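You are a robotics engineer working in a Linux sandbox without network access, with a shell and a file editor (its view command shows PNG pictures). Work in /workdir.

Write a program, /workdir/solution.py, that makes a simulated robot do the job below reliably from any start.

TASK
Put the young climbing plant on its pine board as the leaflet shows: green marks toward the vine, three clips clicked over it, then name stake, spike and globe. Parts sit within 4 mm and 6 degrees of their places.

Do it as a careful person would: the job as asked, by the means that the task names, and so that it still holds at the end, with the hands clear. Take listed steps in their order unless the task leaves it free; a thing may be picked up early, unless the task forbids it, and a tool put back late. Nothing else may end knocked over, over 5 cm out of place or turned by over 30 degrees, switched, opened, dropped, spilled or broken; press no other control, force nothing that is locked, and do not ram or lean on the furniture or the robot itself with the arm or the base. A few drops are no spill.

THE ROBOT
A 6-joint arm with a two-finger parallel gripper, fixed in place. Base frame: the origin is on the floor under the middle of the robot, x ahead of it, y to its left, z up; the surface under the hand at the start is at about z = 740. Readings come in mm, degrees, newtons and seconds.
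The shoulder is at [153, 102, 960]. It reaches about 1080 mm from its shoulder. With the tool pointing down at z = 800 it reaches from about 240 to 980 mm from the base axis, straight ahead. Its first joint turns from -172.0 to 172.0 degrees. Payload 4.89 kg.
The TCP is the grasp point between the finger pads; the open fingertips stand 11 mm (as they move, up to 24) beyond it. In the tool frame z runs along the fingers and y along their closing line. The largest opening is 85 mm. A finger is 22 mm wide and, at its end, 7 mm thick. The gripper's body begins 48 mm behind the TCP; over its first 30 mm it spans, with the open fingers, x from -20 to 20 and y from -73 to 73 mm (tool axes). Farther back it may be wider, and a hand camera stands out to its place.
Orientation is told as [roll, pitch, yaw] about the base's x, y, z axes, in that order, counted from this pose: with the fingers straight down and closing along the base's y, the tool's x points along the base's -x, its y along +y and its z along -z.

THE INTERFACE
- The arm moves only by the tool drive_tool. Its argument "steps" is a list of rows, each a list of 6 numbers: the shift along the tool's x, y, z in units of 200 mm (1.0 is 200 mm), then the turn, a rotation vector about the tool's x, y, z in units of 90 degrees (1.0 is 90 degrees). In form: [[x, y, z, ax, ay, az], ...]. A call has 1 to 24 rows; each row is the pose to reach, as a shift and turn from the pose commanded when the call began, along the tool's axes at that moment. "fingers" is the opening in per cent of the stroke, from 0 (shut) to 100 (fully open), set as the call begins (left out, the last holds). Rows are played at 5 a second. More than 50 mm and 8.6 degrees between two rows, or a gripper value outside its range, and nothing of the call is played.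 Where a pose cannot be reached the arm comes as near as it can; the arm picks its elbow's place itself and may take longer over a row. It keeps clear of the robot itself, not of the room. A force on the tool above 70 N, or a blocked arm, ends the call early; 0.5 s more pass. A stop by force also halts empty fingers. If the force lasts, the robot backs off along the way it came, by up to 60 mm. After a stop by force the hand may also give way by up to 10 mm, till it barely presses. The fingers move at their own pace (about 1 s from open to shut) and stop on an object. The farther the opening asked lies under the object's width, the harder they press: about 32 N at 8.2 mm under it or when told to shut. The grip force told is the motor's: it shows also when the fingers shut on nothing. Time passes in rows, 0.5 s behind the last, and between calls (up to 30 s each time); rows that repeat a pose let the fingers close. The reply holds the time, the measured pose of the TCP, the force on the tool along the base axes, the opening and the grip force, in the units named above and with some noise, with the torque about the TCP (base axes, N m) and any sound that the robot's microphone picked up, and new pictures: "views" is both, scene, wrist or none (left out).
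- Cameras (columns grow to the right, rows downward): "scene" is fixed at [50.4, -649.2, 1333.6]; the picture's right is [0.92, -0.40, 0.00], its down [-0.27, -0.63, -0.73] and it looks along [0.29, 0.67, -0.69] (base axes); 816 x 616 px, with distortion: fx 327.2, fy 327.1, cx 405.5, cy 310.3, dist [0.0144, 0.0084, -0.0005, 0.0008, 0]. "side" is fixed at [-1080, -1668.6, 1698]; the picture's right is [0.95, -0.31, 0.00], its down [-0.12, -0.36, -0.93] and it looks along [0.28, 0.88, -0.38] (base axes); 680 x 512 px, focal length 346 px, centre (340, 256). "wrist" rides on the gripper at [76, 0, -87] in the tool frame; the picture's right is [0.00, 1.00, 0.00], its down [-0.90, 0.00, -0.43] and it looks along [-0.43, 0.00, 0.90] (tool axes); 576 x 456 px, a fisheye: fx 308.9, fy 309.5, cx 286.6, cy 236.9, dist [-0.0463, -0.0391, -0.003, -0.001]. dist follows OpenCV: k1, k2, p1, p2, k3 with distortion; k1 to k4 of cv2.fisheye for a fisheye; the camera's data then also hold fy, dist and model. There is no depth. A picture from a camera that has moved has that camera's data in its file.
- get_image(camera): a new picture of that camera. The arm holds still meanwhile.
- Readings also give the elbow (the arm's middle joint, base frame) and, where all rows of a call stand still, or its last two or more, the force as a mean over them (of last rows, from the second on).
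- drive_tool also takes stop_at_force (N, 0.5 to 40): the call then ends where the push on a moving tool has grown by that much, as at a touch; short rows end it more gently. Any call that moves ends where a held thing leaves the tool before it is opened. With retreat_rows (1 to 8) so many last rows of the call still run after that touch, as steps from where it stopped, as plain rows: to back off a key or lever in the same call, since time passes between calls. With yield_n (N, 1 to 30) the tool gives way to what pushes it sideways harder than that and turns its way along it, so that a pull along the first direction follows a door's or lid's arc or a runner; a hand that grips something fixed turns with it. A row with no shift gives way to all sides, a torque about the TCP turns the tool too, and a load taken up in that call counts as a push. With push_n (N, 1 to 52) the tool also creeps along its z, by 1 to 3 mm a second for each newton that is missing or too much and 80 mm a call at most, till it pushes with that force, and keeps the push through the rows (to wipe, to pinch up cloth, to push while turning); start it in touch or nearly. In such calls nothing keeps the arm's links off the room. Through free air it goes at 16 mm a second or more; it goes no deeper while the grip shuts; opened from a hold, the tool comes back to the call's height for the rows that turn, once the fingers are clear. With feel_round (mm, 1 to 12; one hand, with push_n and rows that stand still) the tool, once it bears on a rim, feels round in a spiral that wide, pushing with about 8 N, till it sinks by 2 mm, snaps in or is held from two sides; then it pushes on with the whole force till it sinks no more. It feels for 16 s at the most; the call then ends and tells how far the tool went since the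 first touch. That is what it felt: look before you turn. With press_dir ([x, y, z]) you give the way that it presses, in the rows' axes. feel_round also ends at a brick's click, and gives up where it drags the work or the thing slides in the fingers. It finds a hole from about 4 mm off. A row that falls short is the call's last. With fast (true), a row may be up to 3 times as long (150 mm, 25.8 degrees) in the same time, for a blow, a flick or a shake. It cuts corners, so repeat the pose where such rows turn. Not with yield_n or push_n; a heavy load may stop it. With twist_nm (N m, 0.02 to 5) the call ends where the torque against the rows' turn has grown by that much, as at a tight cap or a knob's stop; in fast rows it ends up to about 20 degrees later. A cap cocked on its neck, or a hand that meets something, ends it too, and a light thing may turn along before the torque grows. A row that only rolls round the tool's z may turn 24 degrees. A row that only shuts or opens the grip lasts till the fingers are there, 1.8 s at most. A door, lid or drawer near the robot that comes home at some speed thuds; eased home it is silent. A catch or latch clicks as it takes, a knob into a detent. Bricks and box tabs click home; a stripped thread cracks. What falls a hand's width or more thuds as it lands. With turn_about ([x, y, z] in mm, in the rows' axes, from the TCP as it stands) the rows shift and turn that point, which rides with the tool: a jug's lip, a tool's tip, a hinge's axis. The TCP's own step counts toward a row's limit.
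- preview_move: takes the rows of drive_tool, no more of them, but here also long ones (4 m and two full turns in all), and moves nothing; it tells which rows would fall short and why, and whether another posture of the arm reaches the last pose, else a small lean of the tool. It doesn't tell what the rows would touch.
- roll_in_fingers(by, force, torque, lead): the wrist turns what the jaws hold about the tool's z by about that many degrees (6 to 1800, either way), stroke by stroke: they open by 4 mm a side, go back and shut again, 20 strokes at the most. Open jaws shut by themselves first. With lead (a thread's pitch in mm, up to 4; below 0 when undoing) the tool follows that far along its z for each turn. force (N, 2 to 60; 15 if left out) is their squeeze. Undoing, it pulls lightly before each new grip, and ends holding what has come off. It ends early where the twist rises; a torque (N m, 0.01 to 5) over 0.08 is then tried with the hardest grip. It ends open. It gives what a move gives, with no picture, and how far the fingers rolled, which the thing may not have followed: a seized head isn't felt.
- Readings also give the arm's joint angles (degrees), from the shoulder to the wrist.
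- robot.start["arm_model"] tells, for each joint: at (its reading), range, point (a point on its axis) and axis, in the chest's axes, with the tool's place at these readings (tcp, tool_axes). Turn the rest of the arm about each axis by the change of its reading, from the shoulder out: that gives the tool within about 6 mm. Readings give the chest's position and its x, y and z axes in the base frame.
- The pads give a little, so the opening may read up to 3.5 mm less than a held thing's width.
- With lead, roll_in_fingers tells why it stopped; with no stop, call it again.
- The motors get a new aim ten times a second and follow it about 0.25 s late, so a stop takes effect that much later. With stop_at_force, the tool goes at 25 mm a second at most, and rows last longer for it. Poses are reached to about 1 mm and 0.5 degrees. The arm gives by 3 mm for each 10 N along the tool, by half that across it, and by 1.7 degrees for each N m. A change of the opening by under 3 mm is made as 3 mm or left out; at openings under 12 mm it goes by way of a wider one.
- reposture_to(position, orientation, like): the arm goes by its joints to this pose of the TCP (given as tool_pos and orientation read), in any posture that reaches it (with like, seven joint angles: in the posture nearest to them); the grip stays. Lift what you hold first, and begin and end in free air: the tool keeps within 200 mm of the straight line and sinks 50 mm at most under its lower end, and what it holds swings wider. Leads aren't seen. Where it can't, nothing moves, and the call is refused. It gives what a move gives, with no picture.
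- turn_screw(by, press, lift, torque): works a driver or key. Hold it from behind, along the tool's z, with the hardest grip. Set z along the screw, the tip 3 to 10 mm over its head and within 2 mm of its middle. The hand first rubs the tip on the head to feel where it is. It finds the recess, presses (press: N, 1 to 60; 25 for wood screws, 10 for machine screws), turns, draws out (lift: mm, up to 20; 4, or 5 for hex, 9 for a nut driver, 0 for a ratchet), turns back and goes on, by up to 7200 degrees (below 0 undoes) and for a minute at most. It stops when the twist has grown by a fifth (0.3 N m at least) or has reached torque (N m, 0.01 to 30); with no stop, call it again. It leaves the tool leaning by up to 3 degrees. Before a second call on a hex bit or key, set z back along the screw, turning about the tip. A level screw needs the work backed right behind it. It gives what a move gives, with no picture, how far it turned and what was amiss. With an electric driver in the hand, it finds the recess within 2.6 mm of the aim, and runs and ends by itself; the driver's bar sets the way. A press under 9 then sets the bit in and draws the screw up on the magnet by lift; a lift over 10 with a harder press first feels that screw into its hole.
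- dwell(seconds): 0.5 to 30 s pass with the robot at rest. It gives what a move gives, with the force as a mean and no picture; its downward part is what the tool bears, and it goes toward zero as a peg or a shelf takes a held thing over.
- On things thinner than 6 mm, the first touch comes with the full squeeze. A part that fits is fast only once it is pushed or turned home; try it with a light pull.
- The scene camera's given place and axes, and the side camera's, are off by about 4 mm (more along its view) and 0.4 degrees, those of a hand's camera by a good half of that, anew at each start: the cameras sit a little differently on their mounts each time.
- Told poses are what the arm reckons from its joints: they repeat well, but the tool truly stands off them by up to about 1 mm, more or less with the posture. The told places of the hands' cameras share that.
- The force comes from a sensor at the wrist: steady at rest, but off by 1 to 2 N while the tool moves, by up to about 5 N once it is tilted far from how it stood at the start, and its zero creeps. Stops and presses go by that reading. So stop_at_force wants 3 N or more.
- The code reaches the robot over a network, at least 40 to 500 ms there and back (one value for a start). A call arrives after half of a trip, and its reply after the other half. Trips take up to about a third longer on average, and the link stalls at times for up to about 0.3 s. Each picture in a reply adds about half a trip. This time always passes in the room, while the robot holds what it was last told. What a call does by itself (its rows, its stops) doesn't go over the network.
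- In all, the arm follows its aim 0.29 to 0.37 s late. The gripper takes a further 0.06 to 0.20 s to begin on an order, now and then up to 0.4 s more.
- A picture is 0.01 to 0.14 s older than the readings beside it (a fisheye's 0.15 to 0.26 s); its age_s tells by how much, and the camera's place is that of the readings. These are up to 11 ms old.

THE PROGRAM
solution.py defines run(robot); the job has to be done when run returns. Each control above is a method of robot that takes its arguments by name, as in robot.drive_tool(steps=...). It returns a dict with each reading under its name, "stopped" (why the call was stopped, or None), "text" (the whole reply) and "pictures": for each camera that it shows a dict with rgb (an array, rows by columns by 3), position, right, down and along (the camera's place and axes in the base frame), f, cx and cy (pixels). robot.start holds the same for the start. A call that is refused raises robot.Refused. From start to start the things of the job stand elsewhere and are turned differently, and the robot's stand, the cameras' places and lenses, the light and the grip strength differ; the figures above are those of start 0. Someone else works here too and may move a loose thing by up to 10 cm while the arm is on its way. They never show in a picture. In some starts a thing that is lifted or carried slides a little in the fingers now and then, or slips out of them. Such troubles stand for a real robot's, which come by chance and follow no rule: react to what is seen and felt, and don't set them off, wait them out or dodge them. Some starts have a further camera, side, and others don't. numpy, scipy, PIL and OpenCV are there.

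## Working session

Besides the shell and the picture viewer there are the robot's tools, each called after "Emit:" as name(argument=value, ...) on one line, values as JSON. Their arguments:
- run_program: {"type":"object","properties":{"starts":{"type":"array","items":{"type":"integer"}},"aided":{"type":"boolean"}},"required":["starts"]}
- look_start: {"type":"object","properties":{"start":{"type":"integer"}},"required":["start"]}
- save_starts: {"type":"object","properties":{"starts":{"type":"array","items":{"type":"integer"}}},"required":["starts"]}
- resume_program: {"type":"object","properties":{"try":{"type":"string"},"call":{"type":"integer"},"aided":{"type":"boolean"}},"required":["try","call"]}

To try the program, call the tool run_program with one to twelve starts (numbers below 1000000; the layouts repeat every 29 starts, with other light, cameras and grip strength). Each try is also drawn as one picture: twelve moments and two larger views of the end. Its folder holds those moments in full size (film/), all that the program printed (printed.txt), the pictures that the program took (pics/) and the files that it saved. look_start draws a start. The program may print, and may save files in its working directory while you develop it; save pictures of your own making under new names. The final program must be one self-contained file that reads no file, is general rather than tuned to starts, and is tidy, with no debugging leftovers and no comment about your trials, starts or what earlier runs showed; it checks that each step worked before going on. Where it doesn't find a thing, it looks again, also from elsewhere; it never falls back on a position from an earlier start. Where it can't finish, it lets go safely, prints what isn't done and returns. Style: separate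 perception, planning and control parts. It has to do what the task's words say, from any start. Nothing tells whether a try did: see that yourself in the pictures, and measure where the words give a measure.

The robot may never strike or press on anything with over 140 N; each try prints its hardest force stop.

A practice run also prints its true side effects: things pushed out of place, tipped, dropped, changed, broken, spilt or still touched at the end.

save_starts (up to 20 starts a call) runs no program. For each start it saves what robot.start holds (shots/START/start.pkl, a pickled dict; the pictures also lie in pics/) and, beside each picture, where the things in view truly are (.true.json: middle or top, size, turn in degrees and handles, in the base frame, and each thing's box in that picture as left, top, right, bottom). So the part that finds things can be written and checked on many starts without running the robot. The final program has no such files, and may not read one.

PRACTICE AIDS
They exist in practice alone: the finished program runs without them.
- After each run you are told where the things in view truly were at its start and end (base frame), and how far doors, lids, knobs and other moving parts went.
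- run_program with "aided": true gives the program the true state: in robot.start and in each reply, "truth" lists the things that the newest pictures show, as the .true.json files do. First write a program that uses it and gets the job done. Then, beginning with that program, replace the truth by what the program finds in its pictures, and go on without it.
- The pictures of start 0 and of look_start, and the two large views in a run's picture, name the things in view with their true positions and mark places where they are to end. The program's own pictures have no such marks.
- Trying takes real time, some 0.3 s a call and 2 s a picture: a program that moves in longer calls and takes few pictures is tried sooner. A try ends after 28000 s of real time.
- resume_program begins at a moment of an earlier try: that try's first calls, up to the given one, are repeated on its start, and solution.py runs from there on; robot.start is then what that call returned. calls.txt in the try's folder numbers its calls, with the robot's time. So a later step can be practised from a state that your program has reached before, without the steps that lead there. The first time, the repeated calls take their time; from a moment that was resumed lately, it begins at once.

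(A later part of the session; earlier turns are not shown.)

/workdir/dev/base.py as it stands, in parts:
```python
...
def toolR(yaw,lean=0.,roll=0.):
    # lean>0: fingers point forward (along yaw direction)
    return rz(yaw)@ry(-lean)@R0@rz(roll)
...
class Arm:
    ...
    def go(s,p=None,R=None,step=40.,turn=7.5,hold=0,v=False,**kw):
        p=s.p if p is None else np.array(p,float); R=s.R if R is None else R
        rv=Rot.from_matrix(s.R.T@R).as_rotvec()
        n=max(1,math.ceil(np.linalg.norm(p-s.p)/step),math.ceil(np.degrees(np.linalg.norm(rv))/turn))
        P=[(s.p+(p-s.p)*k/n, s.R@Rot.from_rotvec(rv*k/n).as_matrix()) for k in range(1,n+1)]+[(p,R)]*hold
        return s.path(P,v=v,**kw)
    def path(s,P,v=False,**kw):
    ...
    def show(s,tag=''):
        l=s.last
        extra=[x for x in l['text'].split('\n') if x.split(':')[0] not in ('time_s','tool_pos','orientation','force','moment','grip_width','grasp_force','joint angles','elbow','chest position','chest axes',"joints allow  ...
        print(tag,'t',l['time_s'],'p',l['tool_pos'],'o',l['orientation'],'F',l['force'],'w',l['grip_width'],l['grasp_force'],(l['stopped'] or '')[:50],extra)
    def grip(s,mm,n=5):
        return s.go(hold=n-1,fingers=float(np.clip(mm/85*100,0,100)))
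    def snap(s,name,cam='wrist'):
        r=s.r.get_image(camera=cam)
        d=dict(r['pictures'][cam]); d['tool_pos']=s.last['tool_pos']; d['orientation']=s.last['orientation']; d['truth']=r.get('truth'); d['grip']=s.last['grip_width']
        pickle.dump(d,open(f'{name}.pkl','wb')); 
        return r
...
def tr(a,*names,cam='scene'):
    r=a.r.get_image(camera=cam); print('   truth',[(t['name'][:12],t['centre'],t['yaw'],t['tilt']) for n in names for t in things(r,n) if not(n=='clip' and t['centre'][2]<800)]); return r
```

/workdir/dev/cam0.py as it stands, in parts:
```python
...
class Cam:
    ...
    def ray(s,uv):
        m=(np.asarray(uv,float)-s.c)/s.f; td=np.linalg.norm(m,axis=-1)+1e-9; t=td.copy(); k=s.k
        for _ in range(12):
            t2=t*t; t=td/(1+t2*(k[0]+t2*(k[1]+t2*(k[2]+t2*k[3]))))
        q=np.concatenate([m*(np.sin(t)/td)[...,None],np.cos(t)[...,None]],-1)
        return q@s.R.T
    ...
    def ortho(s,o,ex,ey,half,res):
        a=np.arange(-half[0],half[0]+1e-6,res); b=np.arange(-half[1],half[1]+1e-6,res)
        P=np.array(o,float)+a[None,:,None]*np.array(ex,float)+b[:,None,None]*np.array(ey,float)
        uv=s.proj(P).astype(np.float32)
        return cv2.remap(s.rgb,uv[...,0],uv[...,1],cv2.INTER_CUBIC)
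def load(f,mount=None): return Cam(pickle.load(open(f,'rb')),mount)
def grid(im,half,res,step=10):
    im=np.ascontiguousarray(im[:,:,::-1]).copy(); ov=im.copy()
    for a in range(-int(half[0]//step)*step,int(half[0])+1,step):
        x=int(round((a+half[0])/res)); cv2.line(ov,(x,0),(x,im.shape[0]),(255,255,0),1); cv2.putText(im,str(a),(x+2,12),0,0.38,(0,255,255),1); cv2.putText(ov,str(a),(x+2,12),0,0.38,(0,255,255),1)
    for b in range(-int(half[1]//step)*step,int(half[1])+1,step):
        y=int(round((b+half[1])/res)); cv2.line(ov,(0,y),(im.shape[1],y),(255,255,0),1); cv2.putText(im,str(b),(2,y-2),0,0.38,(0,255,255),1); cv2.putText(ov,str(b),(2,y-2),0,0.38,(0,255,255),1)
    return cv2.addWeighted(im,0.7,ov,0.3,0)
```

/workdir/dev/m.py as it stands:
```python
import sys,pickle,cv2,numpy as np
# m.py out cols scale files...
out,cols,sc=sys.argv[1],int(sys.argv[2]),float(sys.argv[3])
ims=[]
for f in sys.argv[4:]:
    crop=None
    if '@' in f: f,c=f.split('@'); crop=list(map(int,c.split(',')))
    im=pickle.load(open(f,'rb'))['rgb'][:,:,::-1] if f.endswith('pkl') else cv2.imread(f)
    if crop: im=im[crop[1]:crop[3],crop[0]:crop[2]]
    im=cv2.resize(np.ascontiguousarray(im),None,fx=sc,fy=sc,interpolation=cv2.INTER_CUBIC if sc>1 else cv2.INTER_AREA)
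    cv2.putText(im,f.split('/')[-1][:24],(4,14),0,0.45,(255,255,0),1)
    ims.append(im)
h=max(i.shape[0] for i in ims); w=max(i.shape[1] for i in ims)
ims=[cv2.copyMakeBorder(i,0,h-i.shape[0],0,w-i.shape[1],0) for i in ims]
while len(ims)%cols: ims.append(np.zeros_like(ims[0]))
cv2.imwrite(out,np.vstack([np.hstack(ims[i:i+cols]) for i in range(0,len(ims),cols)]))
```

View /workdir/v/a.png

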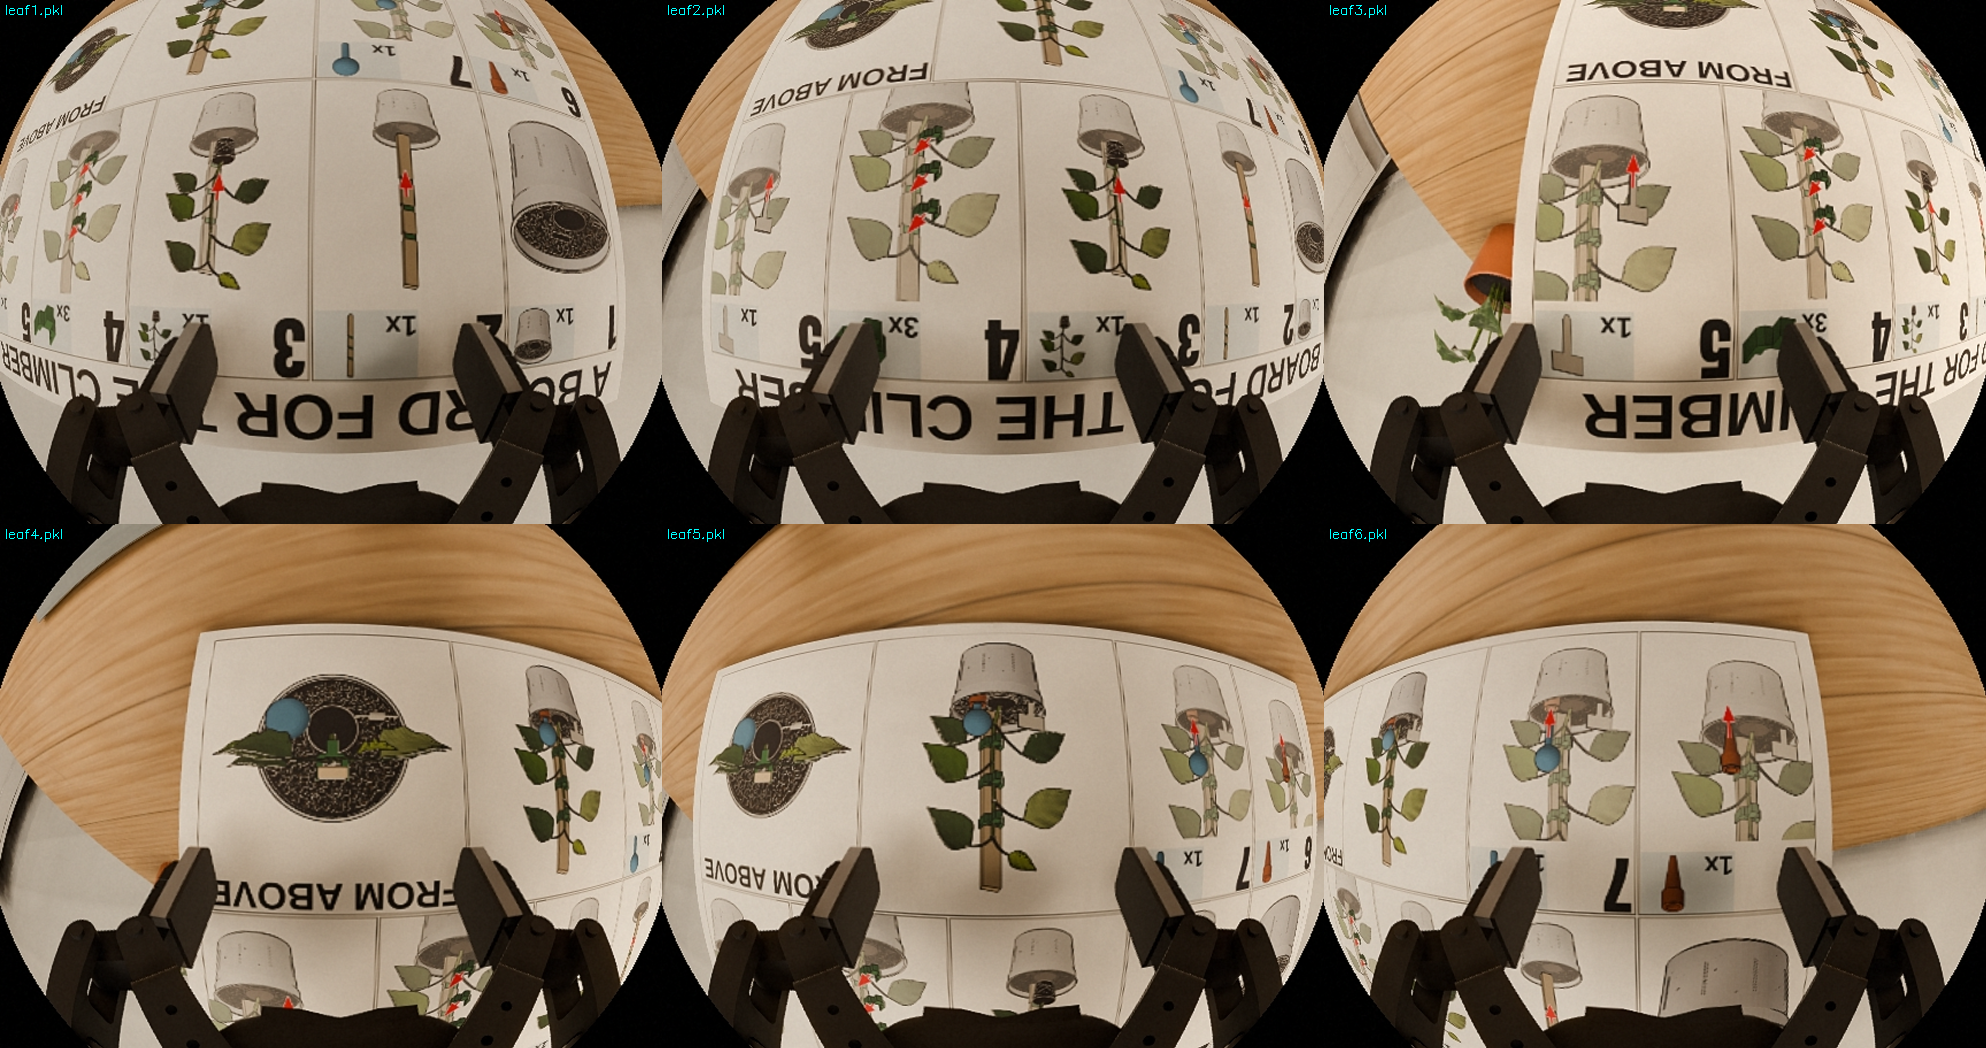

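View /workdir/v/b.png

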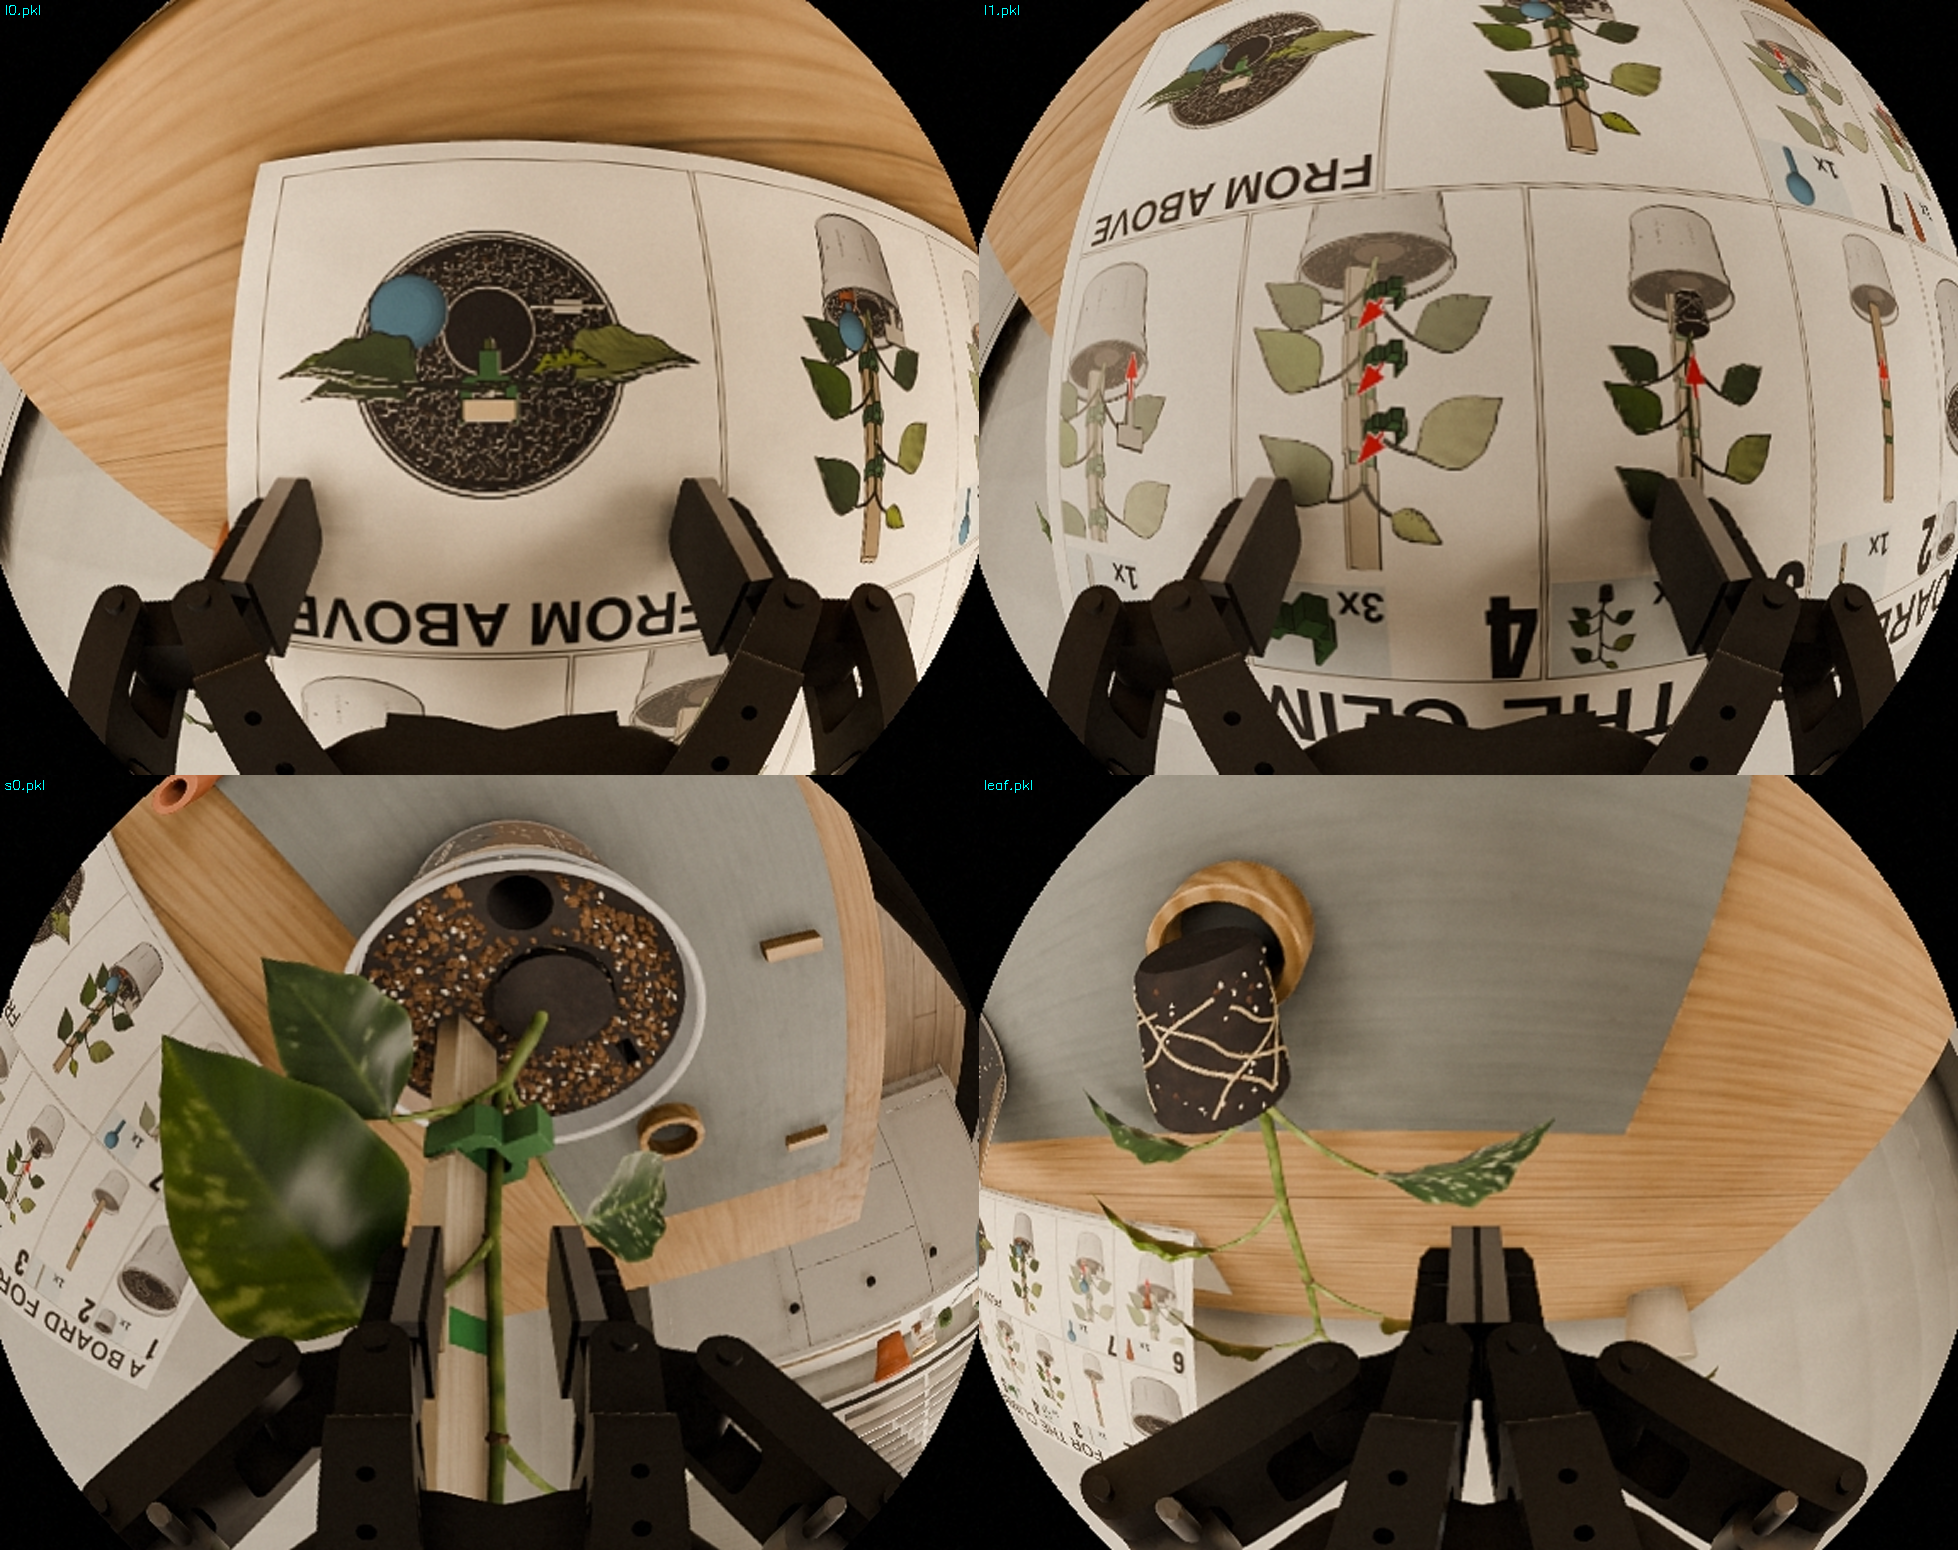

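```bash
cd /workdir; cat > dev/t1.py <<'E'
import sys; sys.path.insert(0,'dev')
from cam0 import *
m=np.load('dev/mount0.npy')
c=load('runs/009_start0/l0.pkl',m)
import math
hd=lambda a: np.array([math.cos(math.radians(a)),math.sin(math.radians(a)),0.])
ff=hd(-14); ll=hd(76); up=ff*193+np.array([0,0,265.]); up/=np.linalg.norm(up)
n=np.cross(ll,up); o=np.array([905.,-414,873])
r=c.ray(np.array([489/1.7,385/1.7])); t=((o-c.p)@n)/(r@n); P=c.p+r*t
im=c.ortho(P,-ll,-up,(42,42),0.06)
cv2.imwrite('v/a.png',grid(im,(42,42),0.06,5))
E
python3 dev/t1.py
```

```text
(no output)
```

View /workdir/v/a.png

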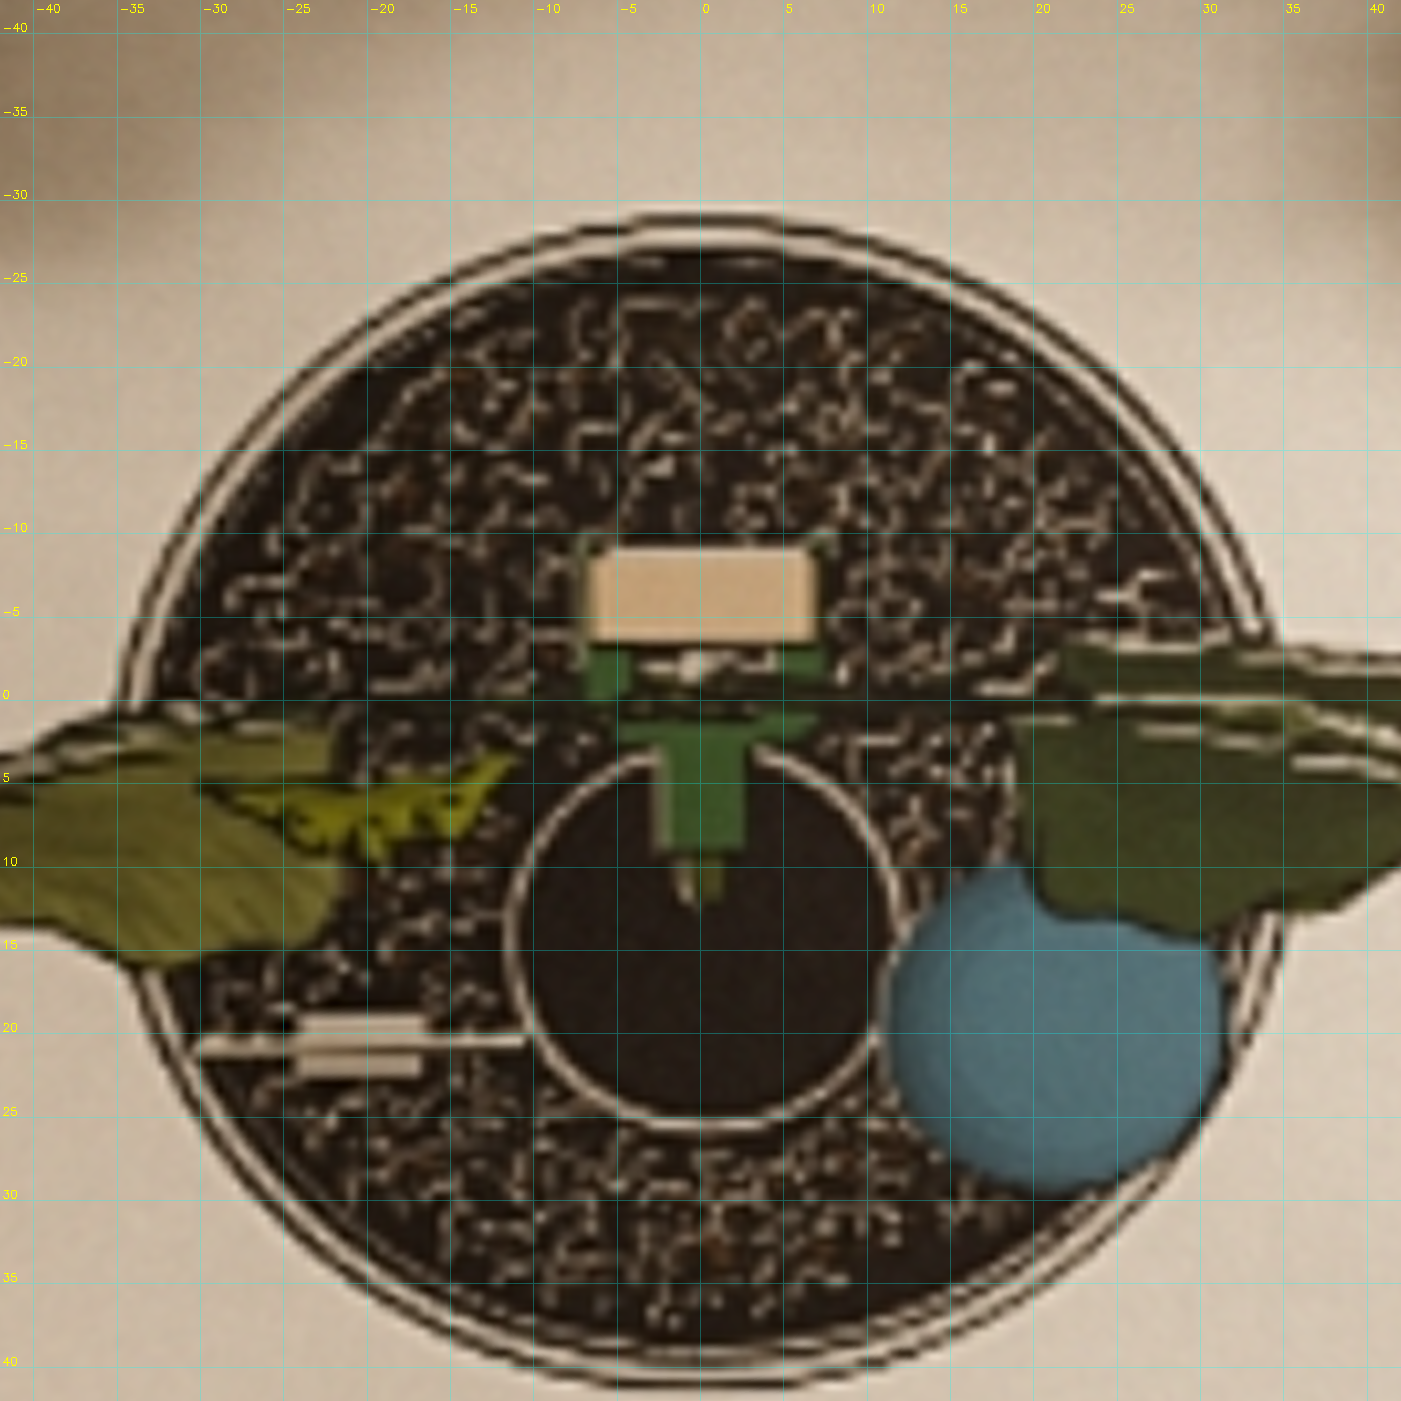

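```bash
cd /workdir; cat dev/e8.py; tail -22 runs/012_start0/calls.txt | cut -c1-200; cat > dev/e10.py <<'E'
def run(robot):
    a=Arm(robot); a.show()
    ph=-1; f=hd(ph); l=hd(ph+90)
    a.go(a.p-f*40)
    R=toolR(89,47); zt=R[:,2]; n=R[:,0]
    tab=np.array([602.5,-280.5,924.])
    p=tab-8.2*n-19.5*zt; print(p,n,zt)
    a.go([520,-350,990],toolR(40,45)); a.go(p-zt*70,R,fingers=70/85*100); a.go(p,step=15,hold=2); a.show(); a.snap('q0')
    for w in (50,46.5,43.3,40.1,46,39.2,46,38.3,46,37.4,46,36,46,34,0):
        a.grip(w,7); a.show(f'cmd {w}')
    a.snap('q1'); tr(a,'clip','pine','nursery')
    a.grip(70,6); tr(a,'clip','pine','nursery'); a.go(p-zt*70)
    R=toolR(ph,45)
    p=np.array([572.0,-279.9,944.5])
    a.go([520,-350,990],toolR(40,45)); a.go(p-40*f,R,fingers=26/85*100); a.go(p,step=8,hold=1); a.grip(0,6); a.show()
    for k in range(9):
        a.go(a.p-f*1.0,step=1.5,hold=2,v=True)
        if k in (3,): tr(a,'clip','pine','nursery')
    tr(a,'clip','pine','nursery')
    a.grip(26,6); a.go(a.p-f*30); tr(a,'clip','pine','nursery')
E
cat dev/base.py dev/e10.py > solution.py
```

```text
def one(a,n,k=0):
    r=a.r.get_image(camera='scene'); return r
def run(robot):
    a=Arm(robot)
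    pot=np.array([581.,-280,0]); ph=-1; f=hd(ph); l=hd(ph+90)
    a.go([480,-400,950],toolR(46,45))
    R=toolR(46,45); d=R[:,2]; s=hd(46); c=np.array([482,-483,749.]); T=c-13*s+9.5*Z; p=T-23.5*d
    tr(a,'clip'); a.go(p+Z*150,R,fingers=26/85*100); tr(a,'clip'); a.go(p+Z*25,hold=1); tr(a,'clip'); a.go(p+Z*0.5,step=8,hold=1); a.show(); tr(a,'clip'); a.grip(0,6); a.show(); tr(a,'clip')
    a.go(p+Z*170); R=toolR(ph,45); d=R[:,2]
    t=pot+17.7*f+Z*918.3-13*f+9.5*Z-23.5*d+l*0.8
    a.go(t-f*50,R); a.go(t-f*22,hold=1); a.go(t-f*5,step=3,hold=2,v=True)
    for k in range(9):
        a.go(a.p+f*1.2,step=1.5,hold=2,v=True)
    tr(a,'clip','pine','nursery')
    a.go(a.p-f*1,hold=1); a.grip(26); a.show(); a.go(a.p-f*40); r=tr(a,'clip','pine','nursery')
    c=np.array([t for t in things(r,'clip') if t['centre'][2]>900][0]['centre'])
    mid=c+f*(-21+21)/2
    R=toolR(ph+90,50); d=R[:,2]; p=mid-16*d
    a.go(a.p+[-30,-80,40],toolR(45,45),fingers=70/85*100); a.go(p-d*70,R); a.go(p,step=10,hold=2,v=True); a.snap('q0')
    for w in (46,43,40,37,34,31,28):
        a.grip(w,4); a.show()
    a.snap('q1'); tr(a,'clip','pine','nursery')
    a.grip(65); a.go(p-d*70); a.snap('q2'); tr(a,'clip','pine','nursery')
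61 80.5 s get_image
62 81.9 s drive_tool
63 84.0 s drive_tool
64 85.0 s drive_tool
65 85.2 s get_image
66 87.5 s drive_tool
67 89.5 s drive_tool
68 92.1 s drive_tool
69 92.2 s get_image
70 94.3 s drive_tool
71 95.9 s drive_tool
72 97.5 s drive_tool
73 99.3 s drive_tool
74 100.9 s drive_tool
75 102.5 s drive_tool
76 104.1 s drive_tool
77 104.3 s get_image
78 104.5 s get_image
79 106.8 s drive_tool
80 108.0 s drive_tool
81 108.2 s get_image
82 108.4 s get_image
```

Emit:
resume_program(try="runs/012_start0", call=82, aided=true)

```text
start 0: the program ran to its end; ended at 192 s after 43 calls; force stops 0; side effects: none; picture: runs/014_start0/film.png
truly, at the start (base frame, mm): filled nursery pot middle [581.0, -280.0, 811.0], turned -91.0 degrees; notched pine board middle [431.0, -66.0, 767.0], turned -1.0 degrees; young climbing plant middle [580.0, -30.0, 918.0], turned -91.0 degrees; white name stake middle [435.0, -627.0, 797.0], turned -91.0 degrees; clay watering spike middle [668.0, -480.0, 788.0], turned 149.0 degrees; blue watering globe middle [529.0, -553.0, 797.0], turned -31.0 degrees; green vine clip middle [478.0, -397.0, 756.0], turned -158.0 degrees; green vine clip middle [482.0, -483.0, 756.0], turned -44.0 degrees; green vine clip middle [366.0, -449.0, 754.0], turned -92.0 degrees; staking kit board middle [536.0, -279.0, 761.0], turned -91.0 degrees; staking leaflet middle [905.0, -414.0, 873.0], turned -104.0 degrees
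truly, at the end (base frame, mm): filled nursery pot middle [579.0, -280.0, 811.0], turned -91.0 degrees; notched pine board middle [608.0, -281.0, 979.0], turned -91.0 degrees; young climbing plant middle [580.0, -30.0, 918.0], turned -91.0 degrees; white name stake middle [434.0, -627.0, 797.0], turned -91.0 degrees; clay watering spike middle [668.0, -480.0, 788.0], turned 149.0 degrees; blue watering globe middle [529.0, -553.0, 797.0], turned -31.0 degrees; green vine clip middle [478.0, -397.0, 756.0], turned -158.0 degrees; green vine clip middle [596.0, -281.0, 924.0], turned -91.0 degrees; green vine clip middle [366.0, -449.0, 754.0], turned -92.0 degrees; staking kit board middle [536.0, -279.0, 761.0], turned -91.0 degrees; staking leaflet middle [905.0, -414.0, 873.0], turned -104.0 degrees
heard: snap']
cmd 46 t 147.8 p [602.1, -289.6, 943.3] o [0.5, -47.1, 88.5] F [-0.6, -2.0, -2.7] w 45.5 0.0  ['mean force: [-0.77, -1.91, -2.59]']
cmd 34 t 154.8 p [602.1, -289.5, 943.7] o [0.6, -47.1, 88.5] F [-0.9, -1.9, -2.5] w 40.0 15.5  ['mean force: [-0.88, -1.84, -2.51]']
cmd 0 t 161.8 p [602.1, -289.5, 943.7] o [0.6, -47.1, 88.4] F [-1.2, -1.9, -2.4] w 40.0 30.5  ['mean force: [-1.0, -1.88, -2.46]']
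   truth [('green vine c', [603.0, -280.0, 924.0], -91.0, 90), ('notched pine', [616.0, -280.0, 979.0], -91.0, 90), ('filled nurse', [585.0, -280.0, 811.0], -91.0, 0)]
   truth [('green vine c', [602.0, -280.0, 924.0], -91.0, 90), ('notched pine', [615.0, -280.0, 979.0], -91.0, 90), ('filled nurse', [585.0, -280.0, 811.0], -91.0, 0)]
 t 175.2 p [572.2, -279.7, 944.2] o [0.1, -44.9, -0.9] F [-0.8, -3.7, -1.6] w 12.0 31.9  ['mean force: [-0.77, -3.69, -1.73]']
 t 176.7 p [571.0, -280.1, 944.5] o [0.2, -45.0, -1.0] F [0.3, -3.3, -1.7] w 12.0 31.9  ['mean force: [0.08, -3.34, -1.68]']
 t 178.1 p [570.6, -279.9, 944.4] o [0.1, -45.2, -1.0] F [1.6, -3.7, -1.6] w 12.0 31.8  ['mean force: [1.53, -3.72, -1.67]']
 t 179.5 p [570.3, -280.2, 944.1] o [0.2, -45.3, -1.0] F [2.4, -3.4, -1.6] w 12.0 31.9  ['mean force: [2.39, -3.33, -1.66]']
 t 180.9 p [568.7, -279.8, 944.4] o [0.2, -45.3, -1.0] F [2.5, -3.2, -1.9] w 12.0 32.0  ['mean force: [2.31, -3.39, -1.82]']
   truth [('green vine c', [599.0, -280.0, 924.0], -91.0, 91), ('notched pine', [611.0, -280.0, 979.0], -91.0, 91), ('filled nurse', [583.0, -280.0, 811.0], -91.0, 0)]
 t 182.6 p [568.1, -280.2, 944.1] o [0.2, -45.3, -1.0] F [2.4, -3.5, -1.9] w 12.0 31.7  ['mean force: [2.48, -3.55, -1.83]']
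 t 183.9 p [566.4, -280.3, 944.1] o [0.2, -45.3, -1.0] F [2.2, -3.4, -1.8] w 12.0 31.1  ['mean force: [2.37, -3.6, -1.72]']
 t 185.3 p [566.4, -279.8, 944.6] o [0.1, -45.1, -0.9] F [1.9, -3.9, -2.1] w 12.0 32.3  ['mean force: [1.96, -4.04, -2.11]']
 t 186.7 p [564.5, -280.0, 944.4] o [0.1, -45.2, -1.0] F [2.1, -3.8, -1.7] w 12.0 31.9  ['mean force: [2.07, -3.66, -1.86]']
 t 188.1 p [564.5, -279.9, 944.4] o [0.1, -45.2, -1.0] F [1.9, -3.8, -1.8] w 12.0 31.7  ['mean force: [2.0, -3.77, -1.81]']
   truth [('green vine c', [595.0, -280.0, 924.0], -91.0, 91), ('notched pine', [607.0, -280.0, 980.0], -91.0, 91), ('filled nurse', [579.0, -280.0, 811.0], -91.0, 0)]
   truth [('green vine c', [596.0, -281.0, 924.0], -91.0, 91), ('notched pine', [608.0, -281.0, 979.0], -91.0, 91), ('filled nurse', [579.0, -280.0, 811.0], -91.0, 0)]
```

```bash
cd /workdir; cut -c1-220 runs/014_start0/printed.txt | head -24
python3 dev/m.py v/a.png 2 1.6 runs/014_start0/q0.pkl runs/014_start0/q1.pkl
```

```text
 t 108.4 p [600.6, -346.2, 979.3] o [0.0, -49.9, 88.8] F [-0.4, -1.9, -2.6] w 65.1 0.0  ['taken']
[ 602.3487049  -289.1676903   943.29606837] [-0.01190251 -0.68189449 -0.7313537 ] [ 0.01276388  0.73124231 -0.68199836]
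 t 116.2 p [602.9, -289.1, 943.6] o [0.2, -47.1, 88.9] F [-0.8, -2.5, -2.4] w 69.9 0.1  ['mean force: [-0.69, -2.33, -2.69]']
cmd 50 t 119.1 p [602.8, -289.1, 943.7] o [0.2, -47.1, 88.9] F [-0.9, -2.5, -2.5] w 49.9 0.1  ['mean force: [-0.85, -2.42, -2.48]']
cmd 46.5 t 121.3 p [602.8, -289.1, 943.7] o [0.2, -47.1, 88.9] F [-0.8, -2.5, -2.3] w 47.1 0.1  ['mean force: [-0.83, -2.41, -2.49]']
cmd 43.3 t 123.5 p [602.8, -289.1, 943.7] o [0.2, -47.1, 88.9] F [-0.8, -2.5, -2.6] w 43.2 0.2  ['mean force: [-0.86, -2.43, -2.51]']
cmd 40.1 t 125.7 p [602.6, -289.2, 943.8] o [0.4, -47.1, 88.7] F [-2.1, -2.3, -2.2] w 41.6 3.8  ['mean force: [-1.86, -2.43, -2.32]']
cmd 46 t 128.1 p [602.6, -289.2, 943.5] o [0.4, -47.1, 88.7] F [-0.6, -2.1, -2.4] w 46.5 0.1  ['mean force: [-0.8, -2.26, -2.22]']
cmd 39.2 t 130.4 p [602.1, -289.2, 943.7] o [0.6, -47.0, 88.5] F [-2.2, -2.3, -1.8] w 41.2 5.9  ['mean force: [-1.78, -2.27, -1.93]']
cmd 46 t 132.8 p [602.1, -289.2, 943.8] o [0.6, -47.0, 88.5] F [-0.8, -2.2, -2.3] w 46.0 0.0  ['mean force: [-0.82, -2.19, -2.19]']
cmd 38.3 t 135.2 p [601.9, -289.2, 943.9] o [0.8, -47.0, 88.4] F [-1.5, -2.2, -1.8] w 41.2 8.6  ['mean force: [-1.51, -2.11, -1.91]']
cmd 46 t 137.7 p [601.9, -289.2, 943.9] o [0.1, -46.8, 88.9] F [-0.7, -2.3, -2.3] w 45.5 0.1  ['mean force: [-0.81, -2.21, -2.43]']
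cmd 37.4 t 140.3 p [601.6, -289.2, 944.1] o [0.4, -46.8, 88.7] F [-2.6, -2.2, -1.6] w 40.7 8.9  ['mean force: [-2.2, -2.09, -1.8]']
cmd 46 t 142.6 p [602.6, -289.7, 943.1] o [0.4, -46.8, 88.7] F [-1.0, -1.9, -2.3] w 45.5 0.1  ['mean force: [-1.09, -1.91, -2.21]']
cmd 36 t 145.4 p [602.1, -289.6, 943.3] o [0.5, -47.1, 88.5] F [-1.3, -2.5, -3.0] w 40.0 9.6  ['mean force: [-1.45, -2.31, -2.54]', 'heard: snap']
cmd 46 t 147.8 p [602.1, -289.6, 943.3] o [0.5, -47.1, 88.5] F [-0.6, -2.0, -2.7] w 45.5 0.0  ['mean force: [-0.77, -1.91, -2.59]']
cmd 34 t 154.8 p [602.1, -289.5, 943.7] o [0.6, -47.1, 88.5] F [-0.9, -1.9, -2.5] w 40.0 15.5  ['mean force: [-0.88, -1.84, -2.51]']
cmd 0 t 161.8 p [602.1, -289.5, 943.7] o [0.6, -47.1, 88.4] F [-1.2, -1.9, -2.4] w 40.0 30.5  ['mean force: [-1.0, -1.88, -2.46]']
   truth [('green vine c', [603.0, -280.0, 924.0], -91.0, 90), ('notched pine', [616.0, -280.0, 979.0], -91.0, 90), ('filled nurse', [585.0, -280.0, 811.0], -91.0, 0)]
   truth [('green vine c', [602.0, -280.0, 924.0], -91.0, 90), ('notched pine', [615.0, -280.0, 979.0], -91.0, 90), ('filled nurse', [585.0, -280.0, 811.0], -91.0, 0)]
 t 175.2 p [572.2, -279.7, 944.2] o [0.1, -44.9, -0.9] F [-0.8, -3.7, -1.6] w 12.0 31.9  ['mean force: [-0.77, -3.69, -1.73]']
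 t 176.7 p [571.0, -280.1, 944.5] o [0.2, -45.0, -1.0] F [0.3, -3.3, -1.7] w 12.0 31.9  ['mean force: [0.08, -3.34, -1.68]']
 t 178.1 p [570.6, -279.9, 944.4] o [0.1, -45.2, -1.0] F [1.6, -3.7, -1.6] w 12.0 31.8  ['mean force: [1.53, -3.72, -1.67]']
 t 179.5 p [570.3, -280.2, 944.1] o [0.2, -45.3, -1.0] F [2.4, -3.4, -1.6] w 12.0 31.9  ['mean force: [2.39, -3.33, -1.66]']
```

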